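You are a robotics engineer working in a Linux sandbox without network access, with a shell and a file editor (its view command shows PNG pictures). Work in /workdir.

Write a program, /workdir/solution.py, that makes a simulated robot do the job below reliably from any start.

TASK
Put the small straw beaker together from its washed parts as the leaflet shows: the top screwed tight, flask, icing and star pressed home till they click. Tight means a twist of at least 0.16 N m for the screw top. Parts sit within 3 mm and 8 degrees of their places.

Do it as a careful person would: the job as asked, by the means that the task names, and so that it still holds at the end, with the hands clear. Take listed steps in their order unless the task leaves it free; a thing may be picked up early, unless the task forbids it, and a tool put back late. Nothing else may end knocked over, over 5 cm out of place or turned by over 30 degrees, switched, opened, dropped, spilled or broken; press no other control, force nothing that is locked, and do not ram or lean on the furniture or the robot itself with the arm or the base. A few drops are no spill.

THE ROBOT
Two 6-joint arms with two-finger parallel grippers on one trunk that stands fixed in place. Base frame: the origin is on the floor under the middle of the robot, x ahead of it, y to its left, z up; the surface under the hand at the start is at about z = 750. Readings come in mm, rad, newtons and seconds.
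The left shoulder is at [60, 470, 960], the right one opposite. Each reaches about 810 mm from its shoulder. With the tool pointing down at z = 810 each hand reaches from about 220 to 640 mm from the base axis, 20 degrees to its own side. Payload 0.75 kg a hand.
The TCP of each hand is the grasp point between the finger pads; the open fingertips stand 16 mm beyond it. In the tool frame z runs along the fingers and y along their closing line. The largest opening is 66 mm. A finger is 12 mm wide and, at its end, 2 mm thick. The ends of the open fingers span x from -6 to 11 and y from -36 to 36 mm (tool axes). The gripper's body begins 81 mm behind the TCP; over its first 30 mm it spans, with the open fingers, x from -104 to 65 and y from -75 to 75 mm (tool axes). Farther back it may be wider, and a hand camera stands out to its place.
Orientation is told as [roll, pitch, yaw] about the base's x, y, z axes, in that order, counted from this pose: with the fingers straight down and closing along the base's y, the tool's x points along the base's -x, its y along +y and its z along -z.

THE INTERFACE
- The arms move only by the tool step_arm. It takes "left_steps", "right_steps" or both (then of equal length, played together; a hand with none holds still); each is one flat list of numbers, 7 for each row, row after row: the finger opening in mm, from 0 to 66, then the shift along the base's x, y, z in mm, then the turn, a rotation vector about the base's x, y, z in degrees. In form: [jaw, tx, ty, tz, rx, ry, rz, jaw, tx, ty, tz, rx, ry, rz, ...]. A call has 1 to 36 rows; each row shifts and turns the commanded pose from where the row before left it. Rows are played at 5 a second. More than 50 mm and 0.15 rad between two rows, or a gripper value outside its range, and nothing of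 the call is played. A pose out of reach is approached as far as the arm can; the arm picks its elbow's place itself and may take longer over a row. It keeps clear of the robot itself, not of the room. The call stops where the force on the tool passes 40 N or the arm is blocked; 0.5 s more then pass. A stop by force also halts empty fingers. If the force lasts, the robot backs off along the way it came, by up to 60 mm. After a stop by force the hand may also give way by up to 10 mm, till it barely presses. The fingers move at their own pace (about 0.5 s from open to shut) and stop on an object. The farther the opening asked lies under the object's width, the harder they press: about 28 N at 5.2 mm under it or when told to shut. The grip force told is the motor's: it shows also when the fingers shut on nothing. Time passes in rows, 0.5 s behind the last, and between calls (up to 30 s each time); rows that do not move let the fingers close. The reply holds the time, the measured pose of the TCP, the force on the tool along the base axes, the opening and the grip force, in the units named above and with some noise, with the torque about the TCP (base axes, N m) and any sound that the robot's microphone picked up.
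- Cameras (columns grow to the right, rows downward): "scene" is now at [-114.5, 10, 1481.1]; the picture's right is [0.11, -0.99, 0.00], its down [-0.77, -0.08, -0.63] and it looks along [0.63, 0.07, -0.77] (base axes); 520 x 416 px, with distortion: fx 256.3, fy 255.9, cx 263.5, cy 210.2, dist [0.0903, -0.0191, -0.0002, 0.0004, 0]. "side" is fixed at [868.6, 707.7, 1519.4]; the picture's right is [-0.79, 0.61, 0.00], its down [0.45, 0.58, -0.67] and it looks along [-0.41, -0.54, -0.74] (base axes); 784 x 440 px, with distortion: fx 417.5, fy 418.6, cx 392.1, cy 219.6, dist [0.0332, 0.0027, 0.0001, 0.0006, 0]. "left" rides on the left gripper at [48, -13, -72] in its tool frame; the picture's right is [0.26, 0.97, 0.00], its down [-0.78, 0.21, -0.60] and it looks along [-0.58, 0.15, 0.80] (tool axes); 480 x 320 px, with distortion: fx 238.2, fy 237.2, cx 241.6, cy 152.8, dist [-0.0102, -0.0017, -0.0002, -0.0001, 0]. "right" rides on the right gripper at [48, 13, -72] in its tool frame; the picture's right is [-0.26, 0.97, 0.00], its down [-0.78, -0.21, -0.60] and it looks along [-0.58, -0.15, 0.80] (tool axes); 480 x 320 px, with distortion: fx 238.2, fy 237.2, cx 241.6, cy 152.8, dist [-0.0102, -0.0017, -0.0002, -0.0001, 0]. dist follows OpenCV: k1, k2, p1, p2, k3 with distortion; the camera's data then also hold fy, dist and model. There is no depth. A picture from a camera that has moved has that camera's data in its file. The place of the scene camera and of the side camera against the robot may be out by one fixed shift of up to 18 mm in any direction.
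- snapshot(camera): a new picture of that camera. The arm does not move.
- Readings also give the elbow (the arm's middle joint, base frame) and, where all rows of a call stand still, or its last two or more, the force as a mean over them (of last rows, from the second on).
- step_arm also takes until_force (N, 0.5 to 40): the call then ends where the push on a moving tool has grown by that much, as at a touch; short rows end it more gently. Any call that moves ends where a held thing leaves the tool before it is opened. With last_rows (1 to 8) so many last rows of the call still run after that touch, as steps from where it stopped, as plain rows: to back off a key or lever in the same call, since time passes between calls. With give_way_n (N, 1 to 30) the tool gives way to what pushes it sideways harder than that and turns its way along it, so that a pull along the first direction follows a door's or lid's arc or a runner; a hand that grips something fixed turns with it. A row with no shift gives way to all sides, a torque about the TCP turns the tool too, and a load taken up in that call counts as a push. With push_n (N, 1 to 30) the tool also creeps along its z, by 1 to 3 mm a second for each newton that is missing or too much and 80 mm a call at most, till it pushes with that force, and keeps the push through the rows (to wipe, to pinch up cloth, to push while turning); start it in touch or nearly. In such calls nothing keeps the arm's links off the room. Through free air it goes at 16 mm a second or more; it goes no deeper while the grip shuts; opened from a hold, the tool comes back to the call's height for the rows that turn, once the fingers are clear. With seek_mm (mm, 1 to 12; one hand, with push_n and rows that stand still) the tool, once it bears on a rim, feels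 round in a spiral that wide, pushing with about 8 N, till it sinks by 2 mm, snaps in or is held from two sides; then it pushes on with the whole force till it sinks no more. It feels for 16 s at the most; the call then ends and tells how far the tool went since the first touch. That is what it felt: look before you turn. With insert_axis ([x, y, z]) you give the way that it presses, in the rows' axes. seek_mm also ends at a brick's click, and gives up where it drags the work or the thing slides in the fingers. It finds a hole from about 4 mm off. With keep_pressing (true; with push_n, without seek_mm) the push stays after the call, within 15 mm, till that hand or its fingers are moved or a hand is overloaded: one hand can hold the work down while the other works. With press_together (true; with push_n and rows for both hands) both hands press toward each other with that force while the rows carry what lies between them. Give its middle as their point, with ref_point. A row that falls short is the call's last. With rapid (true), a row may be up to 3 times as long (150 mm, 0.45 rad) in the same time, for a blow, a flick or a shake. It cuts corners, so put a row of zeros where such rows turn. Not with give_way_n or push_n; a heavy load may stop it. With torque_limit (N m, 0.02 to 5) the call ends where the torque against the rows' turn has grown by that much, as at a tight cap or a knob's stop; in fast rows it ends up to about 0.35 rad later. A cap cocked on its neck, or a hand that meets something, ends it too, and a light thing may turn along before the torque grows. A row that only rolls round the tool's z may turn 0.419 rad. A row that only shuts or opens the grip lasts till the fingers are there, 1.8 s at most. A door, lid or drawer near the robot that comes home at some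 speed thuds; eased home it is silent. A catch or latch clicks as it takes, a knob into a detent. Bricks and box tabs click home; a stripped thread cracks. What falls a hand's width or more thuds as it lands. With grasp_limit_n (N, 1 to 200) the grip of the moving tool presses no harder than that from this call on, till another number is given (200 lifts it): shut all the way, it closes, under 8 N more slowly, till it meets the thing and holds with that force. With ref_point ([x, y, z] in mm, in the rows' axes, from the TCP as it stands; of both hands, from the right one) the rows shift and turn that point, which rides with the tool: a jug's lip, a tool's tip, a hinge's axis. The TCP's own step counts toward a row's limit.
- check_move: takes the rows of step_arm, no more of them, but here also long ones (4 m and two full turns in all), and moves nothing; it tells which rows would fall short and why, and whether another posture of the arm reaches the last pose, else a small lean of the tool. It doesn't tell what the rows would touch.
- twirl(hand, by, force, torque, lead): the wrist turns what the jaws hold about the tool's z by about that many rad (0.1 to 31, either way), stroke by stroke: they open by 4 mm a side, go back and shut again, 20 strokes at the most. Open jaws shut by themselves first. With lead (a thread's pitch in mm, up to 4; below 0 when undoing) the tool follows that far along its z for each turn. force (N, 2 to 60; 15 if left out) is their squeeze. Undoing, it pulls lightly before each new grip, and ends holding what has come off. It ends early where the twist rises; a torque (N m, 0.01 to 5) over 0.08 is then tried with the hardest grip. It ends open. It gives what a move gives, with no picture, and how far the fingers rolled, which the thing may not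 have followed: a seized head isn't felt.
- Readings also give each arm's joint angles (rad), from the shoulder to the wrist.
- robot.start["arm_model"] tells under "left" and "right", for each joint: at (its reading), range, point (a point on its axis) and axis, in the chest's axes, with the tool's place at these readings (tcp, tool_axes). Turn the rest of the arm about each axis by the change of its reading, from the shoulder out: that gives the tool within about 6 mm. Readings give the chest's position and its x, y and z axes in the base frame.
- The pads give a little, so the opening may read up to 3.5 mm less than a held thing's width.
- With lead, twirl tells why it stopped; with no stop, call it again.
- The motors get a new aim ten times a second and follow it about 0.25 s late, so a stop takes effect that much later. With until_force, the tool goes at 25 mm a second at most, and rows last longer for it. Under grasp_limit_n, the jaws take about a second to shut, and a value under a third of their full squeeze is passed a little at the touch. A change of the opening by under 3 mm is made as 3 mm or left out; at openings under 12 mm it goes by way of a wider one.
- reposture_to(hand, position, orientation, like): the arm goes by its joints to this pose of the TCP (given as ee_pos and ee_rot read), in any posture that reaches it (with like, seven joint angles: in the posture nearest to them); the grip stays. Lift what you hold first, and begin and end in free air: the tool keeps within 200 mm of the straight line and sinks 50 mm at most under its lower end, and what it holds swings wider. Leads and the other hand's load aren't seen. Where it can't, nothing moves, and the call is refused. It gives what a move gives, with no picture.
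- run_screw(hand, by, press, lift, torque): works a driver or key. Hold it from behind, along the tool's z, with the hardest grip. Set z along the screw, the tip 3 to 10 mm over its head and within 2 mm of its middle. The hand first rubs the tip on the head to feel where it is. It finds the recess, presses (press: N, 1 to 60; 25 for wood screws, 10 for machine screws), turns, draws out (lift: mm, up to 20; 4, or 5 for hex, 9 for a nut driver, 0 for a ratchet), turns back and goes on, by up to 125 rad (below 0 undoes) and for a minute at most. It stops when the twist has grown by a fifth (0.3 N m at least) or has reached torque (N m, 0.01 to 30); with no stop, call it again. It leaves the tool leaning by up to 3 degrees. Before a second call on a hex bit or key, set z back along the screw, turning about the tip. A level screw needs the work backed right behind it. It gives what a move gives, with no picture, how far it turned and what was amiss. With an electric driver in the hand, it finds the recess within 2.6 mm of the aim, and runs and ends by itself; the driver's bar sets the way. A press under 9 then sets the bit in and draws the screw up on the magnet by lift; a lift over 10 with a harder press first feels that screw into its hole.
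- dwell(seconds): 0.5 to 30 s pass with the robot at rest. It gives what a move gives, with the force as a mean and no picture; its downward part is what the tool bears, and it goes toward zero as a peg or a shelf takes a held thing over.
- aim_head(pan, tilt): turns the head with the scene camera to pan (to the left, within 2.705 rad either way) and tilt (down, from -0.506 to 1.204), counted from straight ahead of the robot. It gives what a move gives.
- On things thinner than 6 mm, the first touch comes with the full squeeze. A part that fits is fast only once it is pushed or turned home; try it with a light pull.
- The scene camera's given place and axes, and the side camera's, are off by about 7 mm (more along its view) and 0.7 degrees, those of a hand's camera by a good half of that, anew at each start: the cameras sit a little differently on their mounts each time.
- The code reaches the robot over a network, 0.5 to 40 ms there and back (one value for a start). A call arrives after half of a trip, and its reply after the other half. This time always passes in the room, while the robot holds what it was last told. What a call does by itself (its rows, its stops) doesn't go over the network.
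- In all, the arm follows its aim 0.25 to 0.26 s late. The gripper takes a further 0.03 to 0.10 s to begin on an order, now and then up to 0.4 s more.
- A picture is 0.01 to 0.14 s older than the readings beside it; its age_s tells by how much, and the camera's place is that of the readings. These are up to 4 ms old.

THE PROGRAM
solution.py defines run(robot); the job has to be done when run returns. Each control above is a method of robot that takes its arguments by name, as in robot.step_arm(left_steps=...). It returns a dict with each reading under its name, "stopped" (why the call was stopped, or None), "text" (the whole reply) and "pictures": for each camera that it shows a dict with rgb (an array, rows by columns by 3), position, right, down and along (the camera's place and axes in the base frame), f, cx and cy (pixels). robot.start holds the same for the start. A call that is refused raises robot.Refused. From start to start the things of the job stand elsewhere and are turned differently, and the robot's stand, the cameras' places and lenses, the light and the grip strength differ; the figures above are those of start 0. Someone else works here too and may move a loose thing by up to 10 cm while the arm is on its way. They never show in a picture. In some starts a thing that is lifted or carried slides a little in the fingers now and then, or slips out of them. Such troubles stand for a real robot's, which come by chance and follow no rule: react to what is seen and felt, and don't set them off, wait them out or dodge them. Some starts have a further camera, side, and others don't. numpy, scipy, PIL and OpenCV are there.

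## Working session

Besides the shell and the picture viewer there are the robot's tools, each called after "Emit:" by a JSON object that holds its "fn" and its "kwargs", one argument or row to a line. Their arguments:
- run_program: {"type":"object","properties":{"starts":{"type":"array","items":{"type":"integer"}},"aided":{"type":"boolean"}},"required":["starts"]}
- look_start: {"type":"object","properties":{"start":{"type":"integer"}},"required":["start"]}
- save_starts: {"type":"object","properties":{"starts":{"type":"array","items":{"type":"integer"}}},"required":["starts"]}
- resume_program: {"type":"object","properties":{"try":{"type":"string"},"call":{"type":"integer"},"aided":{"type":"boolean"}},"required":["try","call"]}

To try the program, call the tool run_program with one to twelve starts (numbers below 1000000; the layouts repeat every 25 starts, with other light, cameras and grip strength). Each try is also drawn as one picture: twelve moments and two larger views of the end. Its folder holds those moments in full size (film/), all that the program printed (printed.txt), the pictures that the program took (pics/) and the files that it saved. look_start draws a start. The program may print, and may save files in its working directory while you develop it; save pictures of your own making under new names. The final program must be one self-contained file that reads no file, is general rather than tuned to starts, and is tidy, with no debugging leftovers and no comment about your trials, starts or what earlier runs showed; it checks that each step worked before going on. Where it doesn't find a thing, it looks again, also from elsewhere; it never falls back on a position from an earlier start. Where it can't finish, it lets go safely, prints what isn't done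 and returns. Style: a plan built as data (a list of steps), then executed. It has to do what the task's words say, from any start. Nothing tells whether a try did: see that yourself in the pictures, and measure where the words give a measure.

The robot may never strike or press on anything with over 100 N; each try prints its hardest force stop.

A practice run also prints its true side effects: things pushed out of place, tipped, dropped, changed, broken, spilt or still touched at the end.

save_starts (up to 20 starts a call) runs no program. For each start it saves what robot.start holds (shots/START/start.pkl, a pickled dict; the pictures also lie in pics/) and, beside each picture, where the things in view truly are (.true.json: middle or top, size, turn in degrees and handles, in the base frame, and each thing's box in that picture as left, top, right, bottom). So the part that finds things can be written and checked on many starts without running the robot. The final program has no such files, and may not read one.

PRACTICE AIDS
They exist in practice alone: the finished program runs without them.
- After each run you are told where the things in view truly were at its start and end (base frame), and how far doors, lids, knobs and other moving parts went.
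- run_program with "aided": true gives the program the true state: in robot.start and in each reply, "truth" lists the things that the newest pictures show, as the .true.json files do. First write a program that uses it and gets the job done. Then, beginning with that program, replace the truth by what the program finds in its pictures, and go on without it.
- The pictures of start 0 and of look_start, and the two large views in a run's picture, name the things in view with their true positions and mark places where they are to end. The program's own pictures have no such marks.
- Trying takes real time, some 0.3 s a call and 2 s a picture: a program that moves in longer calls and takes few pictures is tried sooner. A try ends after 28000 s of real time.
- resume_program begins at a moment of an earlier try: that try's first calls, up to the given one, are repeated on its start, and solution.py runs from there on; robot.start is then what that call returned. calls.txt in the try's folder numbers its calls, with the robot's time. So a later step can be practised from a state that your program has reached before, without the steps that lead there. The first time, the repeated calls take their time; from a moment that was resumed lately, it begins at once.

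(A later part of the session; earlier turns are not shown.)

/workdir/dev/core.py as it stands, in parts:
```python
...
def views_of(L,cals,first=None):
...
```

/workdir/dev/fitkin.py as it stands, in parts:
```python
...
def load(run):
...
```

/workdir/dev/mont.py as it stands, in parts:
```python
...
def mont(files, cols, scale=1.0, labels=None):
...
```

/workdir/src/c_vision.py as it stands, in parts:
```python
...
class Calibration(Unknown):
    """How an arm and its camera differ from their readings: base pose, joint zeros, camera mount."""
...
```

```bash
cd /workdir; cat src/a_geom.py src/b_parts.py
```

```text
"""Puts the small straw beaker together from its washed parts, as the leaflet shows.

Both hand cameras survey the table. Fitting models of the parts to these pictures finds the parts
and calibrates the arms. Each part is then picked, measured in the hand, lined up over the beaker
by sight, set down by feel and checked. Lengths are in mm, angles in rad.
"""
import itertools
from dataclasses import dataclass, field

import cv2
import numpy as np
from scipy.spatial import cKDTree
from scipy.spatial.transform import Rotation

# ---------------------------------------------------------------- geometry and kinematics

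TABLE = 750.0
X, Y, Z = np.eye(3)
DEG = np.pi / 180
HANDS = ("left", "right")
OTHER = {"left": "right", "right": "left"}
SIDE = {"left": 1, "right": -1}
SHOULDER = {hand: np.array([60.0, 470.0 * SIDE[hand], 960.0]) for hand in HANDS}
UPPER_ARM, FOREARM, HAND_LENGTH = np.array([59.55, 0.0, 300.0]), 300.0, 199.8
JOINT_LOW = np.array([-3.054, -1.815, 0.035, -3.054, -1.832, -3.054])
JOINT_HIGH = np.array([3.054, 1.221, 3.106, 3.054, 2.199, 3.054])
TOOL_DOWN = np.diag([-1.0, 1.0, -1.0])
OPEN = 66.0


def unit(v):
    return np.asarray(v, float) / np.linalg.norm(v)


def turn(rotvec):
    return cv2.Rodrigues(np.asarray(rotvec, float))[0]


def rotvec_of(rotation):
    return Rotation.from_matrix(rotation).as_rotvec()


def wrap(angle, period=2 * np.pi):
    return (angle + period / 2) % period - period / 2


def heading(v):
    return np.arctan2(v[1], v[0])


def angle_between(a, b):
    return np.arccos(np.clip(np.dot(unit(a), unit(b)), -1, 1))


def swing(a, b):
    """The smallest rotation that takes direction a to direction b."""
    axis = np.cross(a, b)
    return turn(axis / (np.linalg.norm(axis) + 1e-12) * angle_between(a, b))


def frame(position=(0, 0, 0), rotation=np.eye(3)):
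    pose = np.eye(4)
    pose[:3, :3], pose[:3, 3] = rotation, position
    return pose


def inverse(pose):
    return frame(-pose[:3, :3].T @ pose[:3, 3], pose[:3, :3].T)


def shifted(pose, shift):
    return frame(pose[:3, 3] + shift, pose[:3, :3])


def apply(pose, points):
    return np.asarray(points, float) @ pose[:3, :3].T + pose[:3, 3]


def blend(a, b, share):
    rotation = turn(share * rotvec_of(b[:3, :3] @ a[:3, :3].T)) @ a[:3, :3]
    return frame(a[:3, 3] + share * (b[:3, 3] - a[:3, 3]), rotation)


def tool_rotation(yaw, lean=0.0):
    """Fingers down and closing level, their tips leaning toward the heading yaw."""
    return turn(yaw * Z) @ turn(-lean * Y) @ TOOL_DOWN


def forward(hand, q):
    """The tool's pose, the elbow and the wrist at the joint angles q."""
    spin = -SIDE[hand] * Z
    rotation = turn(q[0] * spin) @ turn(q[1] * Y)
    elbow = SHOULDER[hand] + rotation @ UPPER_ARM
    rotation = rotation @ turn(q[2] * Y)
    wrist = elbow + FOREARM * rotation[:, 2]
    rotation = rotation @ turn(q[3] * spin) @ turn(q[4] * Y) @ turn(q[5] * spin)
    return frame(wrist + HAND_LENGTH * rotation[:, 2], rotation), elbow, wrist


def joints_for(hand, pose):
    """Joint angles for a tool pose with the elbow up; None where the wrist is out of reach."""
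    wrist = pose[:3, 3] - HAND_LENGTH * pose[:3, 2] - SHOULDER[hand]
    length, crook = np.linalg.norm(UPPER_ARM), np.arctan2(UPPER_ARM[0], UPPER_ARM[2])
    cosine = (wrist @ wrist - length ** 2 - FOREARM ** 2) / (2 * length * FOREARM)
    if abs(cosine) >= 1:
        return None
    bend, waist = np.arccos(cosine), heading(wrist)
    shoulder = (np.arctan2(np.hypot(*wrist[:2]), wrist[2]) - crook
                - np.arctan2(FOREARM * np.sin(bend), length + FOREARM * cosine))
    rest = (turn(waist * Z) @ turn((shoulder + bend + crook) * Y)).T @ pose[:3, :3]
    sign = -SIDE[hand]
    return np.array([sign * waist, shoulder, bend + crook, sign * heading(rest[:, 2]),
                     np.arccos(np.clip(rest[2, 2], -1, 1)), sign * np.arctan2(rest[2, 1], -rest[2, 0])])


# ---------------------------------------------------------------- meshes


def skin(rings, closed=False):
    """Triangles over a row of vertex rings; the ends are capped unless the row closes on itself."""
    rings = np.asarray(rings, float)
    count, size = rings.shape[:2]
    vertices, faces = rings.reshape(-1, 3), []
    for i, j in itertools.product(range(count - 1 + closed), range(size)):
        a, b = i * size + j, i * size + (j + 1) % size
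        c, d = (i + 1) % count * size + (j + 1) % size, (i + 1) % count * size + j
        faces += [(a, b, c), (a, c, d)]
    if not closed:
        last, centre = (count - 1) * size, len(vertices)
        vertices = np.vstack([vertices, rings[0].mean(0), rings[-1].mean(0)])
        for j in range(size):
            faces += [(centre, (j + 1) % size, j), (centre + 1, last + j, last + (j + 1) % size)]
    faces = np.array(faces)
    return vertices, faces if np.linalg.det(vertices[faces]).sum() > 0 else faces[:, ::-1]


def lathe(profile, hollow=True, at=(0, 0), sides=40):
    """A turned body from (radius, height) points; a hollow one's profile is its wall's section."""
    angles = np.arange(sides) * 2 * np.pi / sides
    return skin([np.c_[at[0] + r * np.cos(angles), at[1] + r * np.sin(angles), np.full(sides, z)]
                 for r, z in profile], hollow)


def ring(inner, outer, low, high, at=(0, 0)):
    return lathe([(inner, low), (outer, low), (outer, high), (inner, high)], at=at)


def box(low, high):
    corners = [(low[0], low[1]), (high[0], low[1]), (high[0], high[1]), (low[0], high[1])]
    return skin([[(x, y, z) for x, y in corners] for z in (low[2], high[2])])


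def tube(path, radius):
    """A round bar along (x, z) points."""
    path = np.array([(x, 0.0, z) for x, z in path])
    angles = np.arange(12)[:, None] * np.pi / 6
    return skin([point + radius * (np.cos(angles) * Y + np.sin(angles) * np.cross(unit(along), Y))
                 for point, along in zip(path, np.gradient(path, axis=0))])


class Mesh:
    """Closed pieces of triangles, with each edge's two faces."""

    def __init__(self, *pieces):
        starts = np.cumsum([0] + [len(vertices) for vertices, _ in pieces])
        self.vertices = np.vstack([vertices for vertices, _ in pieces])
        self.faces = np.vstack([faces + start for (_, faces), start in zip(pieces, starts)])
        corners = self.vertices[self.faces]
        normals = np.cross(corners[:, 1] - corners[:, 0], corners[:, 2] - corners[:, 0])
        self.areas = np.linalg.norm(normals, axis=1) / 2
        self.normals = normals / (2 * self.areas[:, None] + 1e-12)
        self.middles = corners.mean(1)
        pairs = np.sort(np.stack([self.faces, np.roll(self.faces, -1, 1)], 2).reshape(-1, 2), 1)
        order = np.lexsort(pairs.T)
        self.edges, self.sides = pairs[order[::2]], order.reshape(-1, 2) // 3
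        self.sharp = (self.normals[self.sides[:, 0]] * self.normals[self.sides[:, 1]]).sum(1) < 0.6
        self.centre = (self.vertices.min(0) + self.vertices.max(0)) / 2
        self.radius = np.linalg.norm(self.vertices - self.centre, axis=1).max()

    def facing(self, eye):
        return ((eye - self.middles) * self.normals).sum(1) > 0

    def cloud(self, spacing):
        """Points all over the surface, about that far apart."""
        random = np.random.default_rng(0)
        count = int(8 * self.areas.sum() / spacing ** 2)
        faces = random.choice(len(self.faces), count, p=self.areas / self.areas.sum())
        points = (random.dirichlet([1, 1, 1], count)[:, :, None] * self.vertices[self.faces[faces]]).sum(1)
        points = np.vstack([self.vertices, points])
        return points[np.unique(np.round(points / spacing), axis=0, return_index=True)[1]]

@dataclass
class Part:
    name: str
    mesh: Mesh
    colour: complex = None
    hue_spread: float = 0.35
    clear: bool = False
    stands_out: callable = None
    trusted: callable = lambda points: np.ones(len(points), bool)

def tint(r,g,b):
    light=(r+g+b)/3+15
    return (r-(g+b)/2)/light+0.866j*(g-b)/light
def brighter(within, beyond): return within.sum(-1) > beyond.sum(-1)
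def darker(within, beyond): return within.sum(-1) < beyond.sum(-1)
def bluer(within, beyond): return (within - beyond) @ [-0.5, 0, 1] > 0
COL=dict(band=tint(170,150,25),collar=tint(215,115,160),star=tint(215,115,160),sieve=tint(190,45,40),seal=tint(45,100,185),top=tint(135,75,42),straw=tint(180,100,22),loop=tint(135,90,190),icing=tint(110,190,175))
def finger_mesh(side):
    sections = [(16, -4.8, 4.8, 0, 1.5), (-30, -22, 22, 0, 19), (-42, -29, 29, 0, 24), (-56, -29, 29, 0, 24)]
    return Mesh(skin([[(a, side * c, z), (b, side * c, z), (b, side * d, z), (a, side * d, z)] for z, a, b, c, d in sections]))
FINGERS={s:Part('finger',finger_mesh(s),stands_out=darker,trusted=lambda p:p[:,2]>-20) for s in (-1,1)}
```

```bash
cd /workdir; cat src/c_vision.py dev/core.py dev/shapes.py
```

```text
# ---------------------------------------------------------------- fitting models to pictures


class Unknown:
    """Numbers to be estimated, with the spread that is expected of them around zero."""

    def __init__(self, spread):
        self.spread = np.array(spread, float)
        self.x = np.zeros(len(spread))


@dataclass
class Posture:
    """An arm as its motors tell it."""
    pose: np.ndarray
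    joints: np.ndarray
    width: float


class Calibration(Unknown):
    """How an arm and its camera differ from their readings: base pose, joint zeros, camera mount."""

    def __init__(self, hand):
        super().__init__([6, 6, 3, DEG, DEG, 1.5 * DEG, DEG, DEG, 2 * DEG, 2 * DEG, 2 * DEG,
                          3, 3, 3, 0.6 * DEG, 0.6 * DEG, 0.6 * DEG])
        self.hand = hand
        self.told_mount = None

    def correction(self, joints):
        rotation, shoulder = turn(self.x[3:6]), SHOULDER[self.hand]
        base = frame(shoulder + self.x[:3] - rotation @ shoulder, rotation)
        true = forward(self.hand, joints + np.r_[0, self.x[6:11]])[0]
        return base @ true @ inverse(forward(self.hand, joints)[0])

    def tool(self, posture):
        return self.correction(posture.joints) @ posture.pose

    def mount(self):
        return self.told_mount @ frame(self.x[11:14], turn(self.x[14:17]))


class Body(Unknown):
    """A rigid thing on the table or in a hand; x shifts it and turns it about a pivot."""

    def __init__(self, part, home, spread, hand=None, pivot=None):
        super().__init__(spread)
        self.part, self.home, self.hand = part, home, hand
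        self.pivot = apply(home, part.mesh.centre) if pivot is None else np.array(pivot, float)

    @property
    def pose(self):
        rotation = turn(self.x[3:])
        return frame(self.pivot + self.x[:3] - rotation @ self.pivot, rotation) @ self.home

    @property
    def centre(self):
        return apply(self.pose, self.part.mesh.centre)

    def pose_in(self, view):
        return view.tool(self.hand) @ self.pose if self.hand else self.pose


class Finger:
    """A finger, placed by the opening that is read with each picture."""

    def __init__(self, hand, side):
        self.part, self.hand, self.side = FINGERS[side], hand, side

    def pose_in(self, view):
        return view.tool(self.hand) @ frame(self.side * view.postures[self.hand].width / 2 * Y)


class View(Unknown):
    """A hand camera's picture; x is the small error of the pose that it was taken from."""

    def __init__(self, hand, picture, postures, calibrations):
        super().__init__([0.25, 0.25, 0.25, 0.05 * DEG, 0.05 * DEG, 0.05 * DEG])
        self.hand, self.postures, self.calibrations = hand, postures, calibrations
        axes = np.column_stack([picture["right"], picture["down"], picture["along"]])
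        self.told = frame(picture["position"], Rotation.from_matrix(axes).as_matrix())
        self.focal = np.array([picture["f"], picture.get("fy", picture["f"])])
        self.middle = np.array([picture["cx"], picture["cy"]])
        self.radial = picture.get("dist", (0, 0))[:2]
        self.height, self.width = picture["rgb"].shape[:2]
        self.fingers = [Finger(hand, side) for side in FINGERS]
        self.rgb = balanced(picture["rgb"])

    def tool(self, hand):
        calibration, posture = self.calibrations[hand], self.postures[hand]
        if hand != self.hand:
            return calibration.tool(posture)
        told = self.told @ frame(self.x[:3], turn(self.x[3:])) @ inverse(calibration.told_mount)
        return calibration.correction(posture.joints) @ told

    def camera(self):
        return self.tool(self.hand) @ self.calibrations[self.hand].mount()

    def sees(self, body):
        """The body's pose in the camera's frame."""
        return inverse(self.camera()) @ body.pose_in(self)

    def project(self, points):
        flat = points[..., :2] / np.maximum(points[..., 2:], 1.0)
        square = np.minimum((flat ** 2).sum(-1, keepdims=True), 2.0)
        return flat * (1 + square * (self.radial[0] + square * self.radial[1])) * self.focal + self.middle

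    def inside(self, pixels, margin=0):
        return np.all((pixels >= margin) & (pixels <= [self.width - 1 - margin, self.height - 1 - margin]), -1)

    def triangles(self, body):
        """The body's faces that are turned to the camera, in the camera's frame."""
        pose, mesh = self.sees(body), body.part.mesh
        corners = apply(pose, mesh.vertices)[mesh.faces[mesh.facing(inverse(pose)[:3, 3])]]
        return corners[corners[:, :, 2].min(1) > 3]

    def mask(self, *bodies):
        mask = np.zeros((self.height, self.width), np.uint8)
        for body in bodies:
            for corners in np.clip(self.project(self.triangles(body)) * 8, -1e5, 1e5).round().astype(np.int32):
                cv2.fillConvexPoly(mask, corners, 1, shift=3)
        return mask


def balanced(rgb):
    """The picture with its commonest colour, the table's, made neutral."""
    rgb = rgb.astype(np.float32)
    pixels = rgb[::4, ::4].reshape(-1, 3)
    light = pixels.mean(1)
    pixels = pixels[(light >= np.percentile(light, 45)) & (light < 245)]
    if len(pixels) == 0:
        return rgb
    level = np.median(pixels.mean(1))
    cast = np.median(pixels / (pixels.mean(1, keepdims=True) + 1e-3), axis=0)
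    return (rgb / np.maximum(cast, 0.3) * (120 / max(level, 20))).astype(np.float32)


def chroma(rgb):
    red, green, blue = np.moveaxis(rgb, -1, 0)
    light = (red + green + blue) / 3 + 15
    return (red - (green + blue) / 2) / light + 0.866j * (green - blue) / light


def likeness(rgb, part):
    """From 0 to 1: how much these colours are the part's."""
    ratio = chroma(rgb) / part.colour
    strength = np.clip((np.abs(ratio) - 0.25) / 0.35, 0, 1)
    return strength * np.exp(-(np.angle(ratio) / part.hue_spread) ** 4)


def covered(points, triangles, slack):
    """Which points, in the camera's frame, lie behind one of the triangles."""
    if len(points) == 0:
        return np.zeros(0, bool)
    rays = points / points[:, 2:]
    flat = triangles[:, :, :2] / triangles[:, :, 2:]
    near = np.all((flat.max(1) >= rays[:, :2].min(0)) & (flat.min(1) <= rays[:, :2].max(0)), 1)
    triangles = triangles[near & (np.abs(np.linalg.det(triangles)) > 1e-3)]
    shares = np.linalg.inv(triangles).astype(np.float32)
    a, b, c = (rays.astype(np.float32) @ shares[:, :, k].T for k in range(3))
    return ((a >= 0) & (b >= 0) & (c >= 0) & ((a + b + c) * (points[:, 2:] - slack) > 1)).any(1)


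def outline(view, body, others):
    """Visible points of the body's edges, their normals in the picture, and which bound its shape."""
    pose, mesh = view.sees(body), body.part.mesh
    front = mesh.facing(inverse(pose)[:3, 3])[mesh.sides]
    ends = apply(pose, mesh.vertices)[mesh.edges]
    rim = front[:, 0] != front[:, 1]
    chosen = np.flatnonzero((rim | (mesh.sharp & front.all(1))) & (ends[:, :, 2].min(1) > 3))
    lengths = np.linalg.norm(np.diff(view.project(ends[chosen]), axis=1)[:, 0], axis=1)
    total = np.cumsum(np.minimum(lengths, 600))
    marks = np.arange(1.5, total[-1] if len(total) else 0, 3.0)
    slot = np.searchsorted(total, marks)
    share = ((total[slot] - marks) / np.minimum(lengths[slot], 600))[:, None]
    edge = chosen[slot]
    points = ends[edge, 0] * share + ends[edge, 1] * (1 - share)
    planes = np.cross(ends[edge, 0], ends[edge, 1])
    planes *= -np.sign((planes * apply(pose, mesh.middles[mesh.sides[edge, 0]])).sum(1))[:, None]
    normals = planes[:, :2] / (np.linalg.norm(planes[:, :2], axis=1, keepdims=True) + 1e-9)
    keep = view.inside(view.project(points), 4) & body.part.trusted(apply(inverse(pose), points))
    points, normals, edge, share = points[keep], normals[keep], edge[keep], share[keep]
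    step = np.c_[normals / view.focal, np.zeros(len(points))] * points[:, 2:]
    own = view.triangles(body)
    keep = ~covered(points + 0.05 * step, own, 0.6)
    others = [view.triangles(other) for other in others if other is not body and not other.part.clear]
    for side in (-2.5, 2.5) if others else ():
        keep &= ~covered(points + side * step, np.vstack(others), -1.5)
    outer = rim[edge] & ~covered(points + 1.5 * step, own, -1e4)
    return apply(inverse(pose), points[keep]), normals[keep], outer[keep]


@dataclass
class Match:
    """Points of a body's edges and the lines in a picture that they were found on."""
    view: View
    body: Body
    points: np.ndarray
    normals: np.ndarray
    found: np.ndarray
    weights: np.ndarray
    outer: np.ndarray

    def misses(self):
        pixels = self.view.project(apply(self.view.sees(self.body), self.points))
        return ((pixels - self.found) * self.normals).sum(1)

    def agreed(self):
        """Which of the points that bound the body's shape were found where they belong."""
        return ((np.abs(self.misses()) < 1.0) & (self.weights > 0.25))[self.outer]


def match(view, body, others, reach):
    """Looks for each edge point along its normal, up to reach pixels off."""
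    part = body.part
    points, normals, outer = outline(view, body, [*others, *view.fingers])
    if reach > 3 and not part.clear:
        points, normals, outer = points[outer], normals[outer], outer[outer]
    pixels = view.project(apply(view.sees(body), points))
    if len(points) == 0:
        return Match(view, body, points, normals, pixels, np.zeros(0), outer)
    offsets = np.arange(-reach - 3, reach + 3.1, 0.5)
    lines = pixels[:, None] + offsets[:, None] * normals[:, None]
    along = (normals[:, ::-1] * [-1, 1])[:, None]
    colours = sum(cv2.remap(view.rgb, (lines + k * along).astype(np.float32), None, cv2.INTER_CUBIC,
                            borderMode=cv2.BORDER_REPLICATE) for k in (-1, 0, 1)) / 3
    within, beyond = colours[:, 3:-9], colours[:, 9:-3]
    slope = colours[:, 7:-5] - colours[:, 5:-7]
    change = beyond - within
    change -= 0.6 * change.mean(-1, keepdims=True)
    contrast = np.linalg.norm(change, axis=-1)
    steepness = np.maximum((slope * change).sum(-1) / (contrast + 1e-6), 0)
    if part.colour is None:
        fitting = np.where(part.stands_out(within, beyond), 1.0, 0.1)
    else:
        fitting = likeness(colours[:, 2:-10], part) * (1 - 0.6 * likeness(colours[:, 10:-2], part))
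    fitting = np.where(outer[:, None], fitting, 0.4)
    offsets = offsets[6:-6]
    peak = np.zeros(steepness.shape, bool)
    peak[:, 1:-1] = (steepness[:, 1:-1] >= steepness[:, :-2]) & (steepness[:, 1:-1] > steepness[:, 2:])
    quality = peak * fitting * steepness / (steepness + 6)
    best = np.clip(np.argmax(quality * np.exp(-0.5 * (offsets / reach) ** 2), 1), 1, len(offsets) - 2)
    rows = np.arange(len(points))
    before, top, after = (steepness[rows, best + k] for k in (-1, 0, 1))
    offset = offsets[best] + 0.25 * np.clip((after - before) / (2 * top - before - after + 1e-6), -1, 1)
    weights = np.where(top > 2.5, quality[rows, best], 0)
    return Match(view, body, points, normals, pixels + offset[:, None] * normals, weights, outer)


def adjust(matches, unknowns, tolerance=0.7, rounds=3):
    """Robust least squares of the unknowns on the matched edges; gives their covariance."""
    sizes = np.cumsum([0] + [len(unknown.x) for unknown in unknowns])
    columns = {id(unknown): np.arange(a, b) for unknown, a, b in zip(unknowns, sizes, sizes[1:])}
    prior = np.concatenate([unknown.spread for unknown in unknowns]) ** -2.0
    matches = [m for m in matches if len(m.points)]
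    links = [sensitivity(m, [u for u in unknowns if bears_on(u, m)]) for m in matches]
    for _ in range(rounds):
        normal = np.diag(prior)
        gradient = prior * np.concatenate([unknown.x for unknown in unknowns])
        for m, (used, link) in zip(matches, links):
            if not used:
                continue
            seen = apply(m.view.sees(m.body), m.points)
            pull = m.normals * m.view.focal / seen[:, 2:]
            pull = np.c_[pull, -(pull * seen[:, :2]).sum(1) / seen[:, 2]]
            jacobian = np.c_[pull, np.cross(seen, pull)] @ link
            misses = ((m.view.project(seen) - m.found) * m.normals).sum(1)
            weights = m.weights / (1 + (misses / tolerance) ** 2) ** 2 / max(tolerance, 0.8) ** 2
            index = np.concatenate([columns[id(unknown)] for unknown in used])
            normal[np.ix_(index, index)] += jacobian.T @ (jacobian * weights[:, None])
            gradient[index] += jacobian.T @ (misses * weights)
        step = np.linalg.solve(normal, -gradient)
        for unknown in unknowns:
            unknown.x += step[columns[id(unknown)]]
    return np.linalg.inv(normal)


def bears_on(unknown, m):
    if isinstance(unknown, Calibration):
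        return unknown.hand in (m.view.hand, m.body.hand)
    return unknown is m.view or unknown is m.body


def sensitivity(m, unknowns, step=1e-5):
    """How the body moves in the camera's frame with each of the unknown numbers."""
    back, twists = inverse(m.view.sees(m.body)), []
    for unknown in unknowns:
        for k in range(len(unknown.x)):
            unknown.x[k] += step
            moved = m.view.sees(m.body) @ back / step
            unknown.x[k] -= step
            twists.append([*moved[:3, 3], moved[2, 1], moved[0, 2], moved[1, 0]])
    return unknowns, np.array(twists).T
import os,glob
os.environ.setdefault('OMP_NUM_THREADS','1'); os.environ.setdefault('OPENBLAS_NUM_THREADS','1')
for _f in sorted(glob.glob('/workdir/src/*.py')): exec(compile(open(_f).read(),_f,'exec'))
import pickle
np.set_printoptions(precision=2,suppress=True,linewidth=170)
def posture_of(o,h): return Posture(frame(o[h+'_ee_pos'],Rotation.from_euler('xyz',o[h+'_ee_rot']).as_matrix()@TOOL_DOWN),np.delete(o[h+'_joint angles'],2),o[h+'_width'])
def views_of(L,cals,first=None):
    V=[];prev=first
    for tag,o in L:
        if 'left_ee_pos' in o: prev=o
        for h,P in o['pictures'].items():
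            if h in HANDS:
                v=View(h,P,{k:posture_of(prev,k) for k in HANDS},cals); v.tag=tag; v.raw=P['rgb']; v.truth=o.get('truth'); V.append(v)
    for h in HANDS:
        G=[inverse(v.postures[h].pose)@v.told for v in V if v.hand==h]
        if G: cals[h].told_mount=frame(np.mean(G,0)[:3,3],Rotation.from_matrix(np.mean(G,0)[:3,:3]).as_matrix())
    return V
def draw(view,matches,s=3,crop=None,gamma=.75):
    im=cv2.resize((255*np.clip(view.rgb/255,0,1)**gamma).astype(np.uint8)[:,:,::-1],None,fx=s,fy=s,interpolation=cv2.INTER_CUBIC)
    for m in matches:
        if m.view is not view or not len(m.points): continue
        px=view.project(apply(view.sees(m.body),m.points)); r=m.misses()
        for p,f,w,e,o in zip(px,m.found,m.weights,r,m.outer):
            c=((0,255,0) if o else (255,255,0)) if abs(e)<1 and w>.15 else (0,0,255)
            cv2.circle(im,tuple(((p+.5)*s*8-4).astype(int)),8,c,-1,cv2.LINE_AA,3)
    if crop is not None:
        x,y,w,h=crop; x=int(np.clip(x-w/2,0,view.width-w)); y=int(np.clip(y-h/2,0,view.height-h)); im=im[y*s:(y+h)*s,x*s:(x+w)*s]
    return im
# parametric shapes, for fitting
from core import *
def star(p):
    ro,ri,cz,t,rs,hs,rh=p
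    a=np.arange(10)*np.pi/5; r=np.where(np.arange(10)%2,ri,ro)
    return Mesh(skin([np.c_[r*np.sin(a),np.full(10,y),cz+r*np.cos(a)] for y in (-t,t)]),ring(rh,rs,0,hs))
def collar(p):
    ri,ro,h,rt=p[:4]; path=np.reshape(p[4:],(-1,2))
    return Mesh(ring(ri,ro,0,h),tube(path,rt),tube(path*[-1,1],rt))
def icing(p):
    a=np.arange(40)*np.pi/20; w=np.cos(8*a)
    prof=[(p[0],0,0),(p[1],0,1),(p[2],p[3],1),(p[4],p[5],1),(p[6],p[7],.6),(p[8],p[9],0),(p[0],p[10],0)]
    return Mesh(skin([np.c_[(r+k*p[11]*w)*np.cos(a),(r+k*p[11]*w)*np.sin(a),np.full(40,z)] for r,z,k in prof],True))
def finger(p,s):
    rings=[]
    for z,x0,x1,y0,y1 in [(p[0],p[1],p[2],p[3],p[4]),(-30,p[5],p[6],p[7],p[8])]:
        rings.append([(x0,s*y0,z),(x1,s*y0,z),(x1,s*y1,z),(x0,s*y1,z)])
    return Mesh(skin(rings))
SH={
 'boot':([32,36,35,26.5,26.5],lambda p:Mesh(lathe([(p[4],0),(p[0],0),(p[1],p[2]),(p[3],p[2])]))),
 'flask':([26,108,20,112,134,17.5],lambda p:Mesh(lathe([(p[0],0),(p[0],p[1]),(p[2],p[3]),(p[2],p[4]),(p[5],p[4]),(p[5],p[4]-20)],False))),
 'band':([27,30,32],lambda p:Mesh(ring(p[0],p[1],0,p[2]))),
 'collar':([21.5,28,6,4.5, 30,2, 48,1, 55,-3, 62,-24, 62,-33, 57,-48, 48,-58],collar),
 'sieve':([13,15.5,3,94,20.5,97,16,102,14.5],lambda p:Mesh(lathe([(p[0],0),(p[1],p[2]),(p[1],p[3]),(p[4],p[3]),(p[4],p[5]),(p[6],p[5]),(p[6],p[7]),(p[8],p[7]),(p[8],80)],False))),
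 'seal':([16.7,20.5,5],lambda p:Mesh(ring(p[0],p[1],0,p[2]))),
 'top':([27,28,8,39.5,4.2],lambda p:Mesh(lathe([(22,0),(p[0],0),(p[0],p[1]),(p[2],p[1]),(p[2],p[3]),(p[4],p[3]),(p[4],24),(22,24)]))),
 'straw':([3.7,108,7.5,111,140],lambda p:Mesh(lathe([(p[0],0),(p[0],p[1]),(p[2],p[1]),(p[2],p[3]),(p[0],p[3]),(p[0],p[4])],False,sides=20))),
 'loop':([8.7,14,11,15,49,5,5],lambda p:Mesh(ring(p[0],p[1],0,p[6]),ring(p[2],p[3],0,p[6],(p[4],0)),box((p[0]+2,-p[5],0.01),(p[4]-p[2]-1.5,p[5],p[6]-.01)))),
 'icing':([4.2,23,25.3,4,24.5,9,19,14,10,17,17.5,.6],icing),
 'star':([21,11,38,6.5,7.5,28,4.2],star),
}
```

```bash
cd /workdir; cat dev/lib0.py dev/fing.py dev/mont.py; cat solution.py | sed -n 78,94p; ls start0/pics runs/005_start0 runs/003_start1
```

```text
import numpy as np, pickle
from scipy.spatial.transform import Rotation as Rot
R0=np.diag([-1.,1,-1])
def rpy2R(r): return Rot.from_euler('xyz',r).as_matrix()@R0
def unit(v): v=np.asarray(v,float); return v/np.linalg.norm(v)
CAM={'left':(np.array([48,-13,-72.]),np.array([[.26,.97,0],[-.78,.21,-.6],[-.58,.15,.8]]).T),
     'right':(np.array([48,13,-72.]),np.array([[-.26,.97,0],[-.78,-.21,-.6],[-.58,-.15,.8]]).T)}
class X:
    def __init__(s,robot):
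        s.r=robot; s.o=robot.start; s.log=[]; s.jaw={'left':66,'right':66}
    def pose(s,h): return np.array(s.o[h+'_ee_pos']),rpy2R(s.o[h+'_ee_rot'])
    def rec(s,o,tag=''):
        s.o=o; s.log.append((tag,o)); return o
    def rows(s,h,p,R,jaw=None,v=40,w=0.13):
        p0,Ra=s.pose(h)
        if jaw is not None: s.jaw[h]=jaw
        rv=Rot.from_matrix(R@Ra.T).as_rotvec(); d=np.array(p)-p0
        n=int(max(1,np.ceil(np.linalg.norm(d)/v),np.ceil(np.linalg.norm(rv)/w)))
        return [[s.jaw[h],*(d/n),*np.degrees(rv/n)]]*n
    def go(s,h,p,R,jaw=None,v=40,**k):
        rows=s.rows(h,p,R,jaw,v)
        for i in range(0,len(rows),36):
            o=s.rec(s.r.step_arm(**{h+'_steps':[float(x) for r in rows[i:i+36] for x in r]},**k),'go')
        a,b=s.pose(h)
        print('go',h,np.round(p),'err',np.round(a-p,1),np.round(np.degrees(Rot.from_matrix(b@R.T).as_rotvec()),1),o['stopped'],o[h+'_ft_force'],list(o['pictures']))
        return o
    def snap(s,c,tag=''):
        o=s.r.snapshot(camera=c); s.log.append((tag,o)); return o
    def save(s): pickle.dump(s.log,open('log.pkl','wb'))
def look_R(h,along,up):
    z=unit(along); x=unit(np.cross(-np.array(up,float),z)); y=np.cross(z,x)
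    U,_,V=np.linalg.svd(CAM[h][1]); C=U@V
    return np.array([x,y,z]).T@C.T
def Rz(a): c,s=np.cos(a),np.sin(a); return np.array([[c,-s,0],[s,c,0],[0,0,1.]])
def Ry(a): c,s=np.cos(a),np.sin(a); return np.array([[c,0,s],[0,1,0],[-s,0,c]])
def Rx(a): c,s=np.cos(a),np.sin(a); return np.array([[1,0,0],[0,c,-s],[0,s,c]])
SG={'left':-1,'right':1}
SH={'left':np.array([60,470,960.]),'right':np.array([60,-470,960.])}
LO=np.array([-3.054,-1.815,0.035,-3.054,-1.8326,-3.054]); HI=np.array([3.054,1.2217,3.1067,3.054,2.199,3.054])
def fk(h,q):
    s=SG[h]; R=Rz(s*q[0])@Ry(q[1]); p=SH[h]+R@[59.55,0,300]; R=R@Ry(q[2]); p=p+R@[0,0,300]
    R=R@Rz(s*q[3])@Ry(q[4])@Rz(s*q[5]); return p+R@[0,0,199.8],R
def ik(h,p,R):
    s=SG[h]; w=np.array(p)-R[:,2]*199.8-SH[h]; r=np.hypot(w[0],w[1]); a=np.arctan2(w[1],w[0]); d=np.linalg.norm(w)
    L1=np.hypot(59.55,300); b=np.arctan2(59.55,300)
    c=(d*d-L1*L1-9e4)/(2*L1*300)
    if abs(c)>1: return None
    e=np.arccos(c); q1=np.arctan2(r,w[2])-np.arctan2(300*np.sin(e),L1+300*c)-b; q2=e+b
    M=(Rz(a)@Ry(q1+q2)).T@R
    q4=np.arccos(np.clip(M[2,2],-1,1)); q3=np.arctan2(M[1,2],M[0,2]); q5=np.arctan2(M[2,1],-M[2,0])
    q=np.array([s*a,q1,q2,s*q3,q4,s*q5])
    return q if np.all(q>LO+.03) and np.all(q<HI-.03) and e>0.15 else None
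def toolR(yaw,pitch=0): return Rz(np.radians(yaw))@Ry(-np.radians(pitch))@R0
def azim(h,p): return np.degrees(np.arctan2(p[1]-SH[h][1],p[0]-SH[h][0]))
def T(o,n): return [t for t in o['truth'] if n in t['name']][0]
class Y(X):
    """tracks the commanded pose"""
    def __init__(s,robot):
        super().__init__(robot); s.cmd={h:s.pose(h) for h in SH}
    def go(s,h,p,R,jaw=None,v=40,w=0.13,still=0,tag='go',**k):
        p0,Ra=s.cmd[h]
        if jaw is not None: s.jaw[h]=jaw
        rv=Rot.from_matrix(R@Ra.T).as_rotvec(); d=np.array(p)-p0
        n=int(max(1,np.ceil(np.linalg.norm(d)/v),np.ceil(np.linalg.norm(rv)/w)))
        rows=[[s.jaw[h],*(d/n),*np.degrees(rv/n)]]*n+[[s.jaw[h],0,0,0,0,0,0]]*still
        for i in range(0,len(rows),36):
            o=s.r.step_arm(**{h+'_steps':[float(x) for r in rows[i:i+36] for x in r]},**k)
        s.cmd[h]=(np.array(p,float),R); o['cmd']=dict(s.cmd); o['hand']=h
        s.rec(o,tag)
        if o['stopped'] or 'reach' in o['text']: print(len(s.log),tag,o['stopped'],[l for l in o['text'].split('\n') if 'reach' in l])
        return o
    def okpath(s,h,p,R):
        p0,Ra=s.cmd[h]; rv=Rot.from_matrix(R@Ra.T).as_rotvec()
        for u in np.linspace(0,1,15):
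            q=ik(h,p0+(p-p0)*u,Rot.from_rotvec(rv*u).as_matrix()@Ra)
            if q is None or q[4]<0.35 or abs(q[3])>1.5 or q[1]<-.6: return False
        return True
from core import *
from mont import mont
from scipy.optimize import least_squares
import shapes
# finger shape + per-start mounts
sets=[]
cals={h:Calibration(h) for h in HANDS}
V=[v for v in views_of(pickle.load(open('runs/007_start0/log.pkl','rb')),cals) if v.tag.startswith('self') and v.postures[v.hand].width>10]
for s in range(25):
    c={h:Calibration(h) for h in HANDS}; d=pickle.load(open(f'shots/{s}/start.pkl','rb')); V+=views_of([(str(s),d)],c)
for v in V: v.calibrations[v.hand].spread[:11]=1e-6
def setf(p):
    for s in (-1,1): FINGERS[s].mesh=shapes.finger(p,s)
p=np.array([18.3,-4.8,4.8,0.15,1.5,-22,22,0.5,19.]); setf(p)
def rematch(R): return [match(v,f,[],R) for v in V for f in v.fingers]
def bary(m):
    mesh=m.body.part.mesh; a=mesh.vertices[mesh.edges[:,0]]; d=mesh.vertices[mesh.edges[:,1]]-a
    t=np.clip(((m.points[:,None]-a)*d).sum(2)/(d*d).sum(1),0,1); k=np.linalg.norm(a+t[:,:,None]*d-m.points[:,None],axis=2).argmin(1)
    return mesh.edges[k],t[np.arange(len(k)),k][:,None]
for R in (12,12,8,6,4,3,3,2):
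    M=rematch(R); B=[bary(m) for m in M]
    C=list({id(v.calibrations[v.hand]):v.calibrations[v.hand] for v in V}.values())
    def res(p):
        setf(p); r=[]
        for m,(e,t) in zip(M,B):
            W=m.body.part.mesh.vertices; m.points=W[e[:,0]]*(1-t)+W[e[:,1]]*t; r.append(m.misses()*np.sqrt(m.weights))
        return np.concatenate(r)
    for it in range(3):
        p0=p.copy(); p=least_squares(lambda p:np.r_[res(p),(p-p0)*.5],p,loss='cauchy',f_scale=R/4,max_nfev=5).x; res(p)
        for c in C: adjust([m for m in M if m.view.calibrations[m.view.hand] is c],[c],R/3)
    print(R,p,np.median(np.abs(res(p))))
for h in HANDS:
    A=np.array([np.r_[c.mount()[:3,3],np.degrees(c.x[14:]),c.told_mount[:3,3]] for c in C if c.hand==h]); print(A[:5],A.mean(0),A.std(0))
cv2.imwrite('view/a.png',mont([draw(V[i],M,2) for i in (0,2,3,7)],2))
import sys, cv2, numpy as np
def mont(files, cols, scale=1.0, labels=None):
    ims=[cv2.imread(f) if isinstance(f,str) else f for f in files]
    ims=[cv2.resize(i,None,fx=scale,fy=scale,interpolation=cv2.INTER_CUBIC if scale>1 else cv2.INTER_AREA) for i in ims]
    h=max(i.shape[0] for i in ims); w=max(i.shape[1] for i in ims)
    rows=(len(ims)+cols-1)//cols
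    out=np.zeros((rows*h,cols*w,3),np.uint8)
    for k,i in enumerate(ims):
        r,c=divmod(k,cols); out[r*h:r*h+i.shape[0],c*w:c*w+i.shape[1]]=i
        l=labels[k] if labels else (files[k].split('/')[-1] if isinstance(files[k],str) else str(k))
        cv2.putText(out,l,(c*w+3,r*h+14),0,0.45,(0,255,255),1)
    return out
if __name__=='__main__':
    cv2.imwrite(sys.argv[1],mont(sys.argv[4:],int(sys.argv[2]),float(sys.argv[3])))
def run(robot):
    x=Y(robot)
    x.go('left',[330,330,950],toolR(-30)); x.go('right',[330,-330,950],toolR(30))
    for h in ('left','right'):
        for j in (66,50,35,20,0):
            x.go(h,*x.cmd[h],jaw=j,still=4); x.snap(h,f'self {h} {j}')
    x.go('right',[330,-330,1000],toolR(30),jaw=66)
    x.go('right',[330,-40,960],toolR(60))
    x.go('left',[330,330,1000],toolR(-60),jaw=66)
    for yaw in (30,75,120,-60):
        x.go('right',[330,-40,960],toolR(yaw))
        al=unit([0.25,-1,0.0]); R=look_R('left',al,[0,0,-1])
        p=np.array([330,-40,1010])-al*240-R@CAM['left'][0]
        print(ik('left',p,R))
        x.go('left',p,R); x.snap('left',f'other {yaw}')
    x.snap('scene')
    x.save()
runs/003_start1:
calls.txt
film
film.png
log.pkl
pics
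printed.txt
solution.py

runs/005_start0:
calls.txt
film
film.png
log.pkl
pics
printed.txt
solution.py

start0/pics:
000_left.json
000_left.png
000_right.json
000_right.png
000_scene.json
000_scene.png
000_side.json
000_side.png
```

View /workdir/start0/pics/000_side.png

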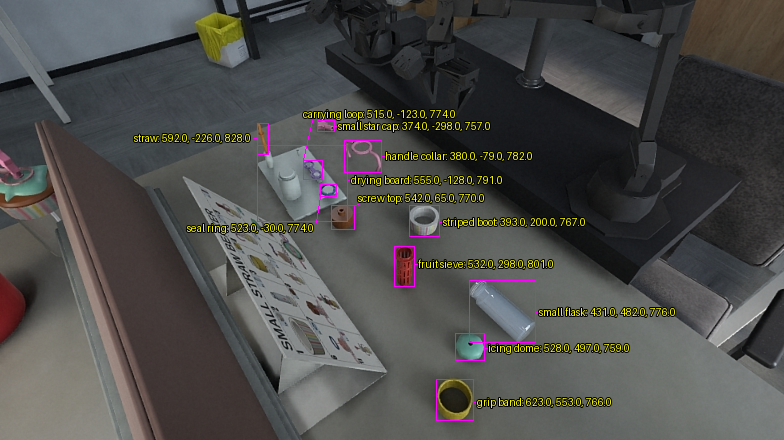

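```bash
cd /workdir; cat > dev/v1.py <<'E'
from core import *
from mont import mont
cals={h:Calibration(h) for h in HANDS}
V=views_of(pickle.load(open('runs/005_start0/log.pkl','rb')),cals)
print([(i,v.tag,v.hand) for i,v in enumerate(V)])
for t in V[-1].truth: print({k:t[k] for k in t if k not in('box',)})
ims=[(255*np.clip(v.rgb/255,0,1)**.75).astype(np.uint8)[:,:,::-1].copy() for v in V]
cv2.imwrite('view/a.png',mont(ims[:16],4,1,[v.tag for v in V[:16]]))
cv2.imwrite('view/b.png',mont(ims[16:],4,1,[v.tag for v in V[16:]]))
E
PYTHONPATH=dev python dev/v1.py
```

```text
Traceback (most recent call last):
  File "/workdir/dev/v1.py", line 1, in <module>
    from core import *
  File "/workdir/dev/core.py", line 3, in <module>
    for _f in sorted(glob.glob('/workdir/src/*.py')): exec(compile(open(_f).read(),_f,'exec'))
                                                      ~~~~^^^^^^^^^^^^^^^^^^^^^^^^^^^^^^^^^^^^
  File "/workdir/src/a_geom.py", line 10, in <module>
    import cv2
ModuleNotFoundError: No module named 'cv2'
```

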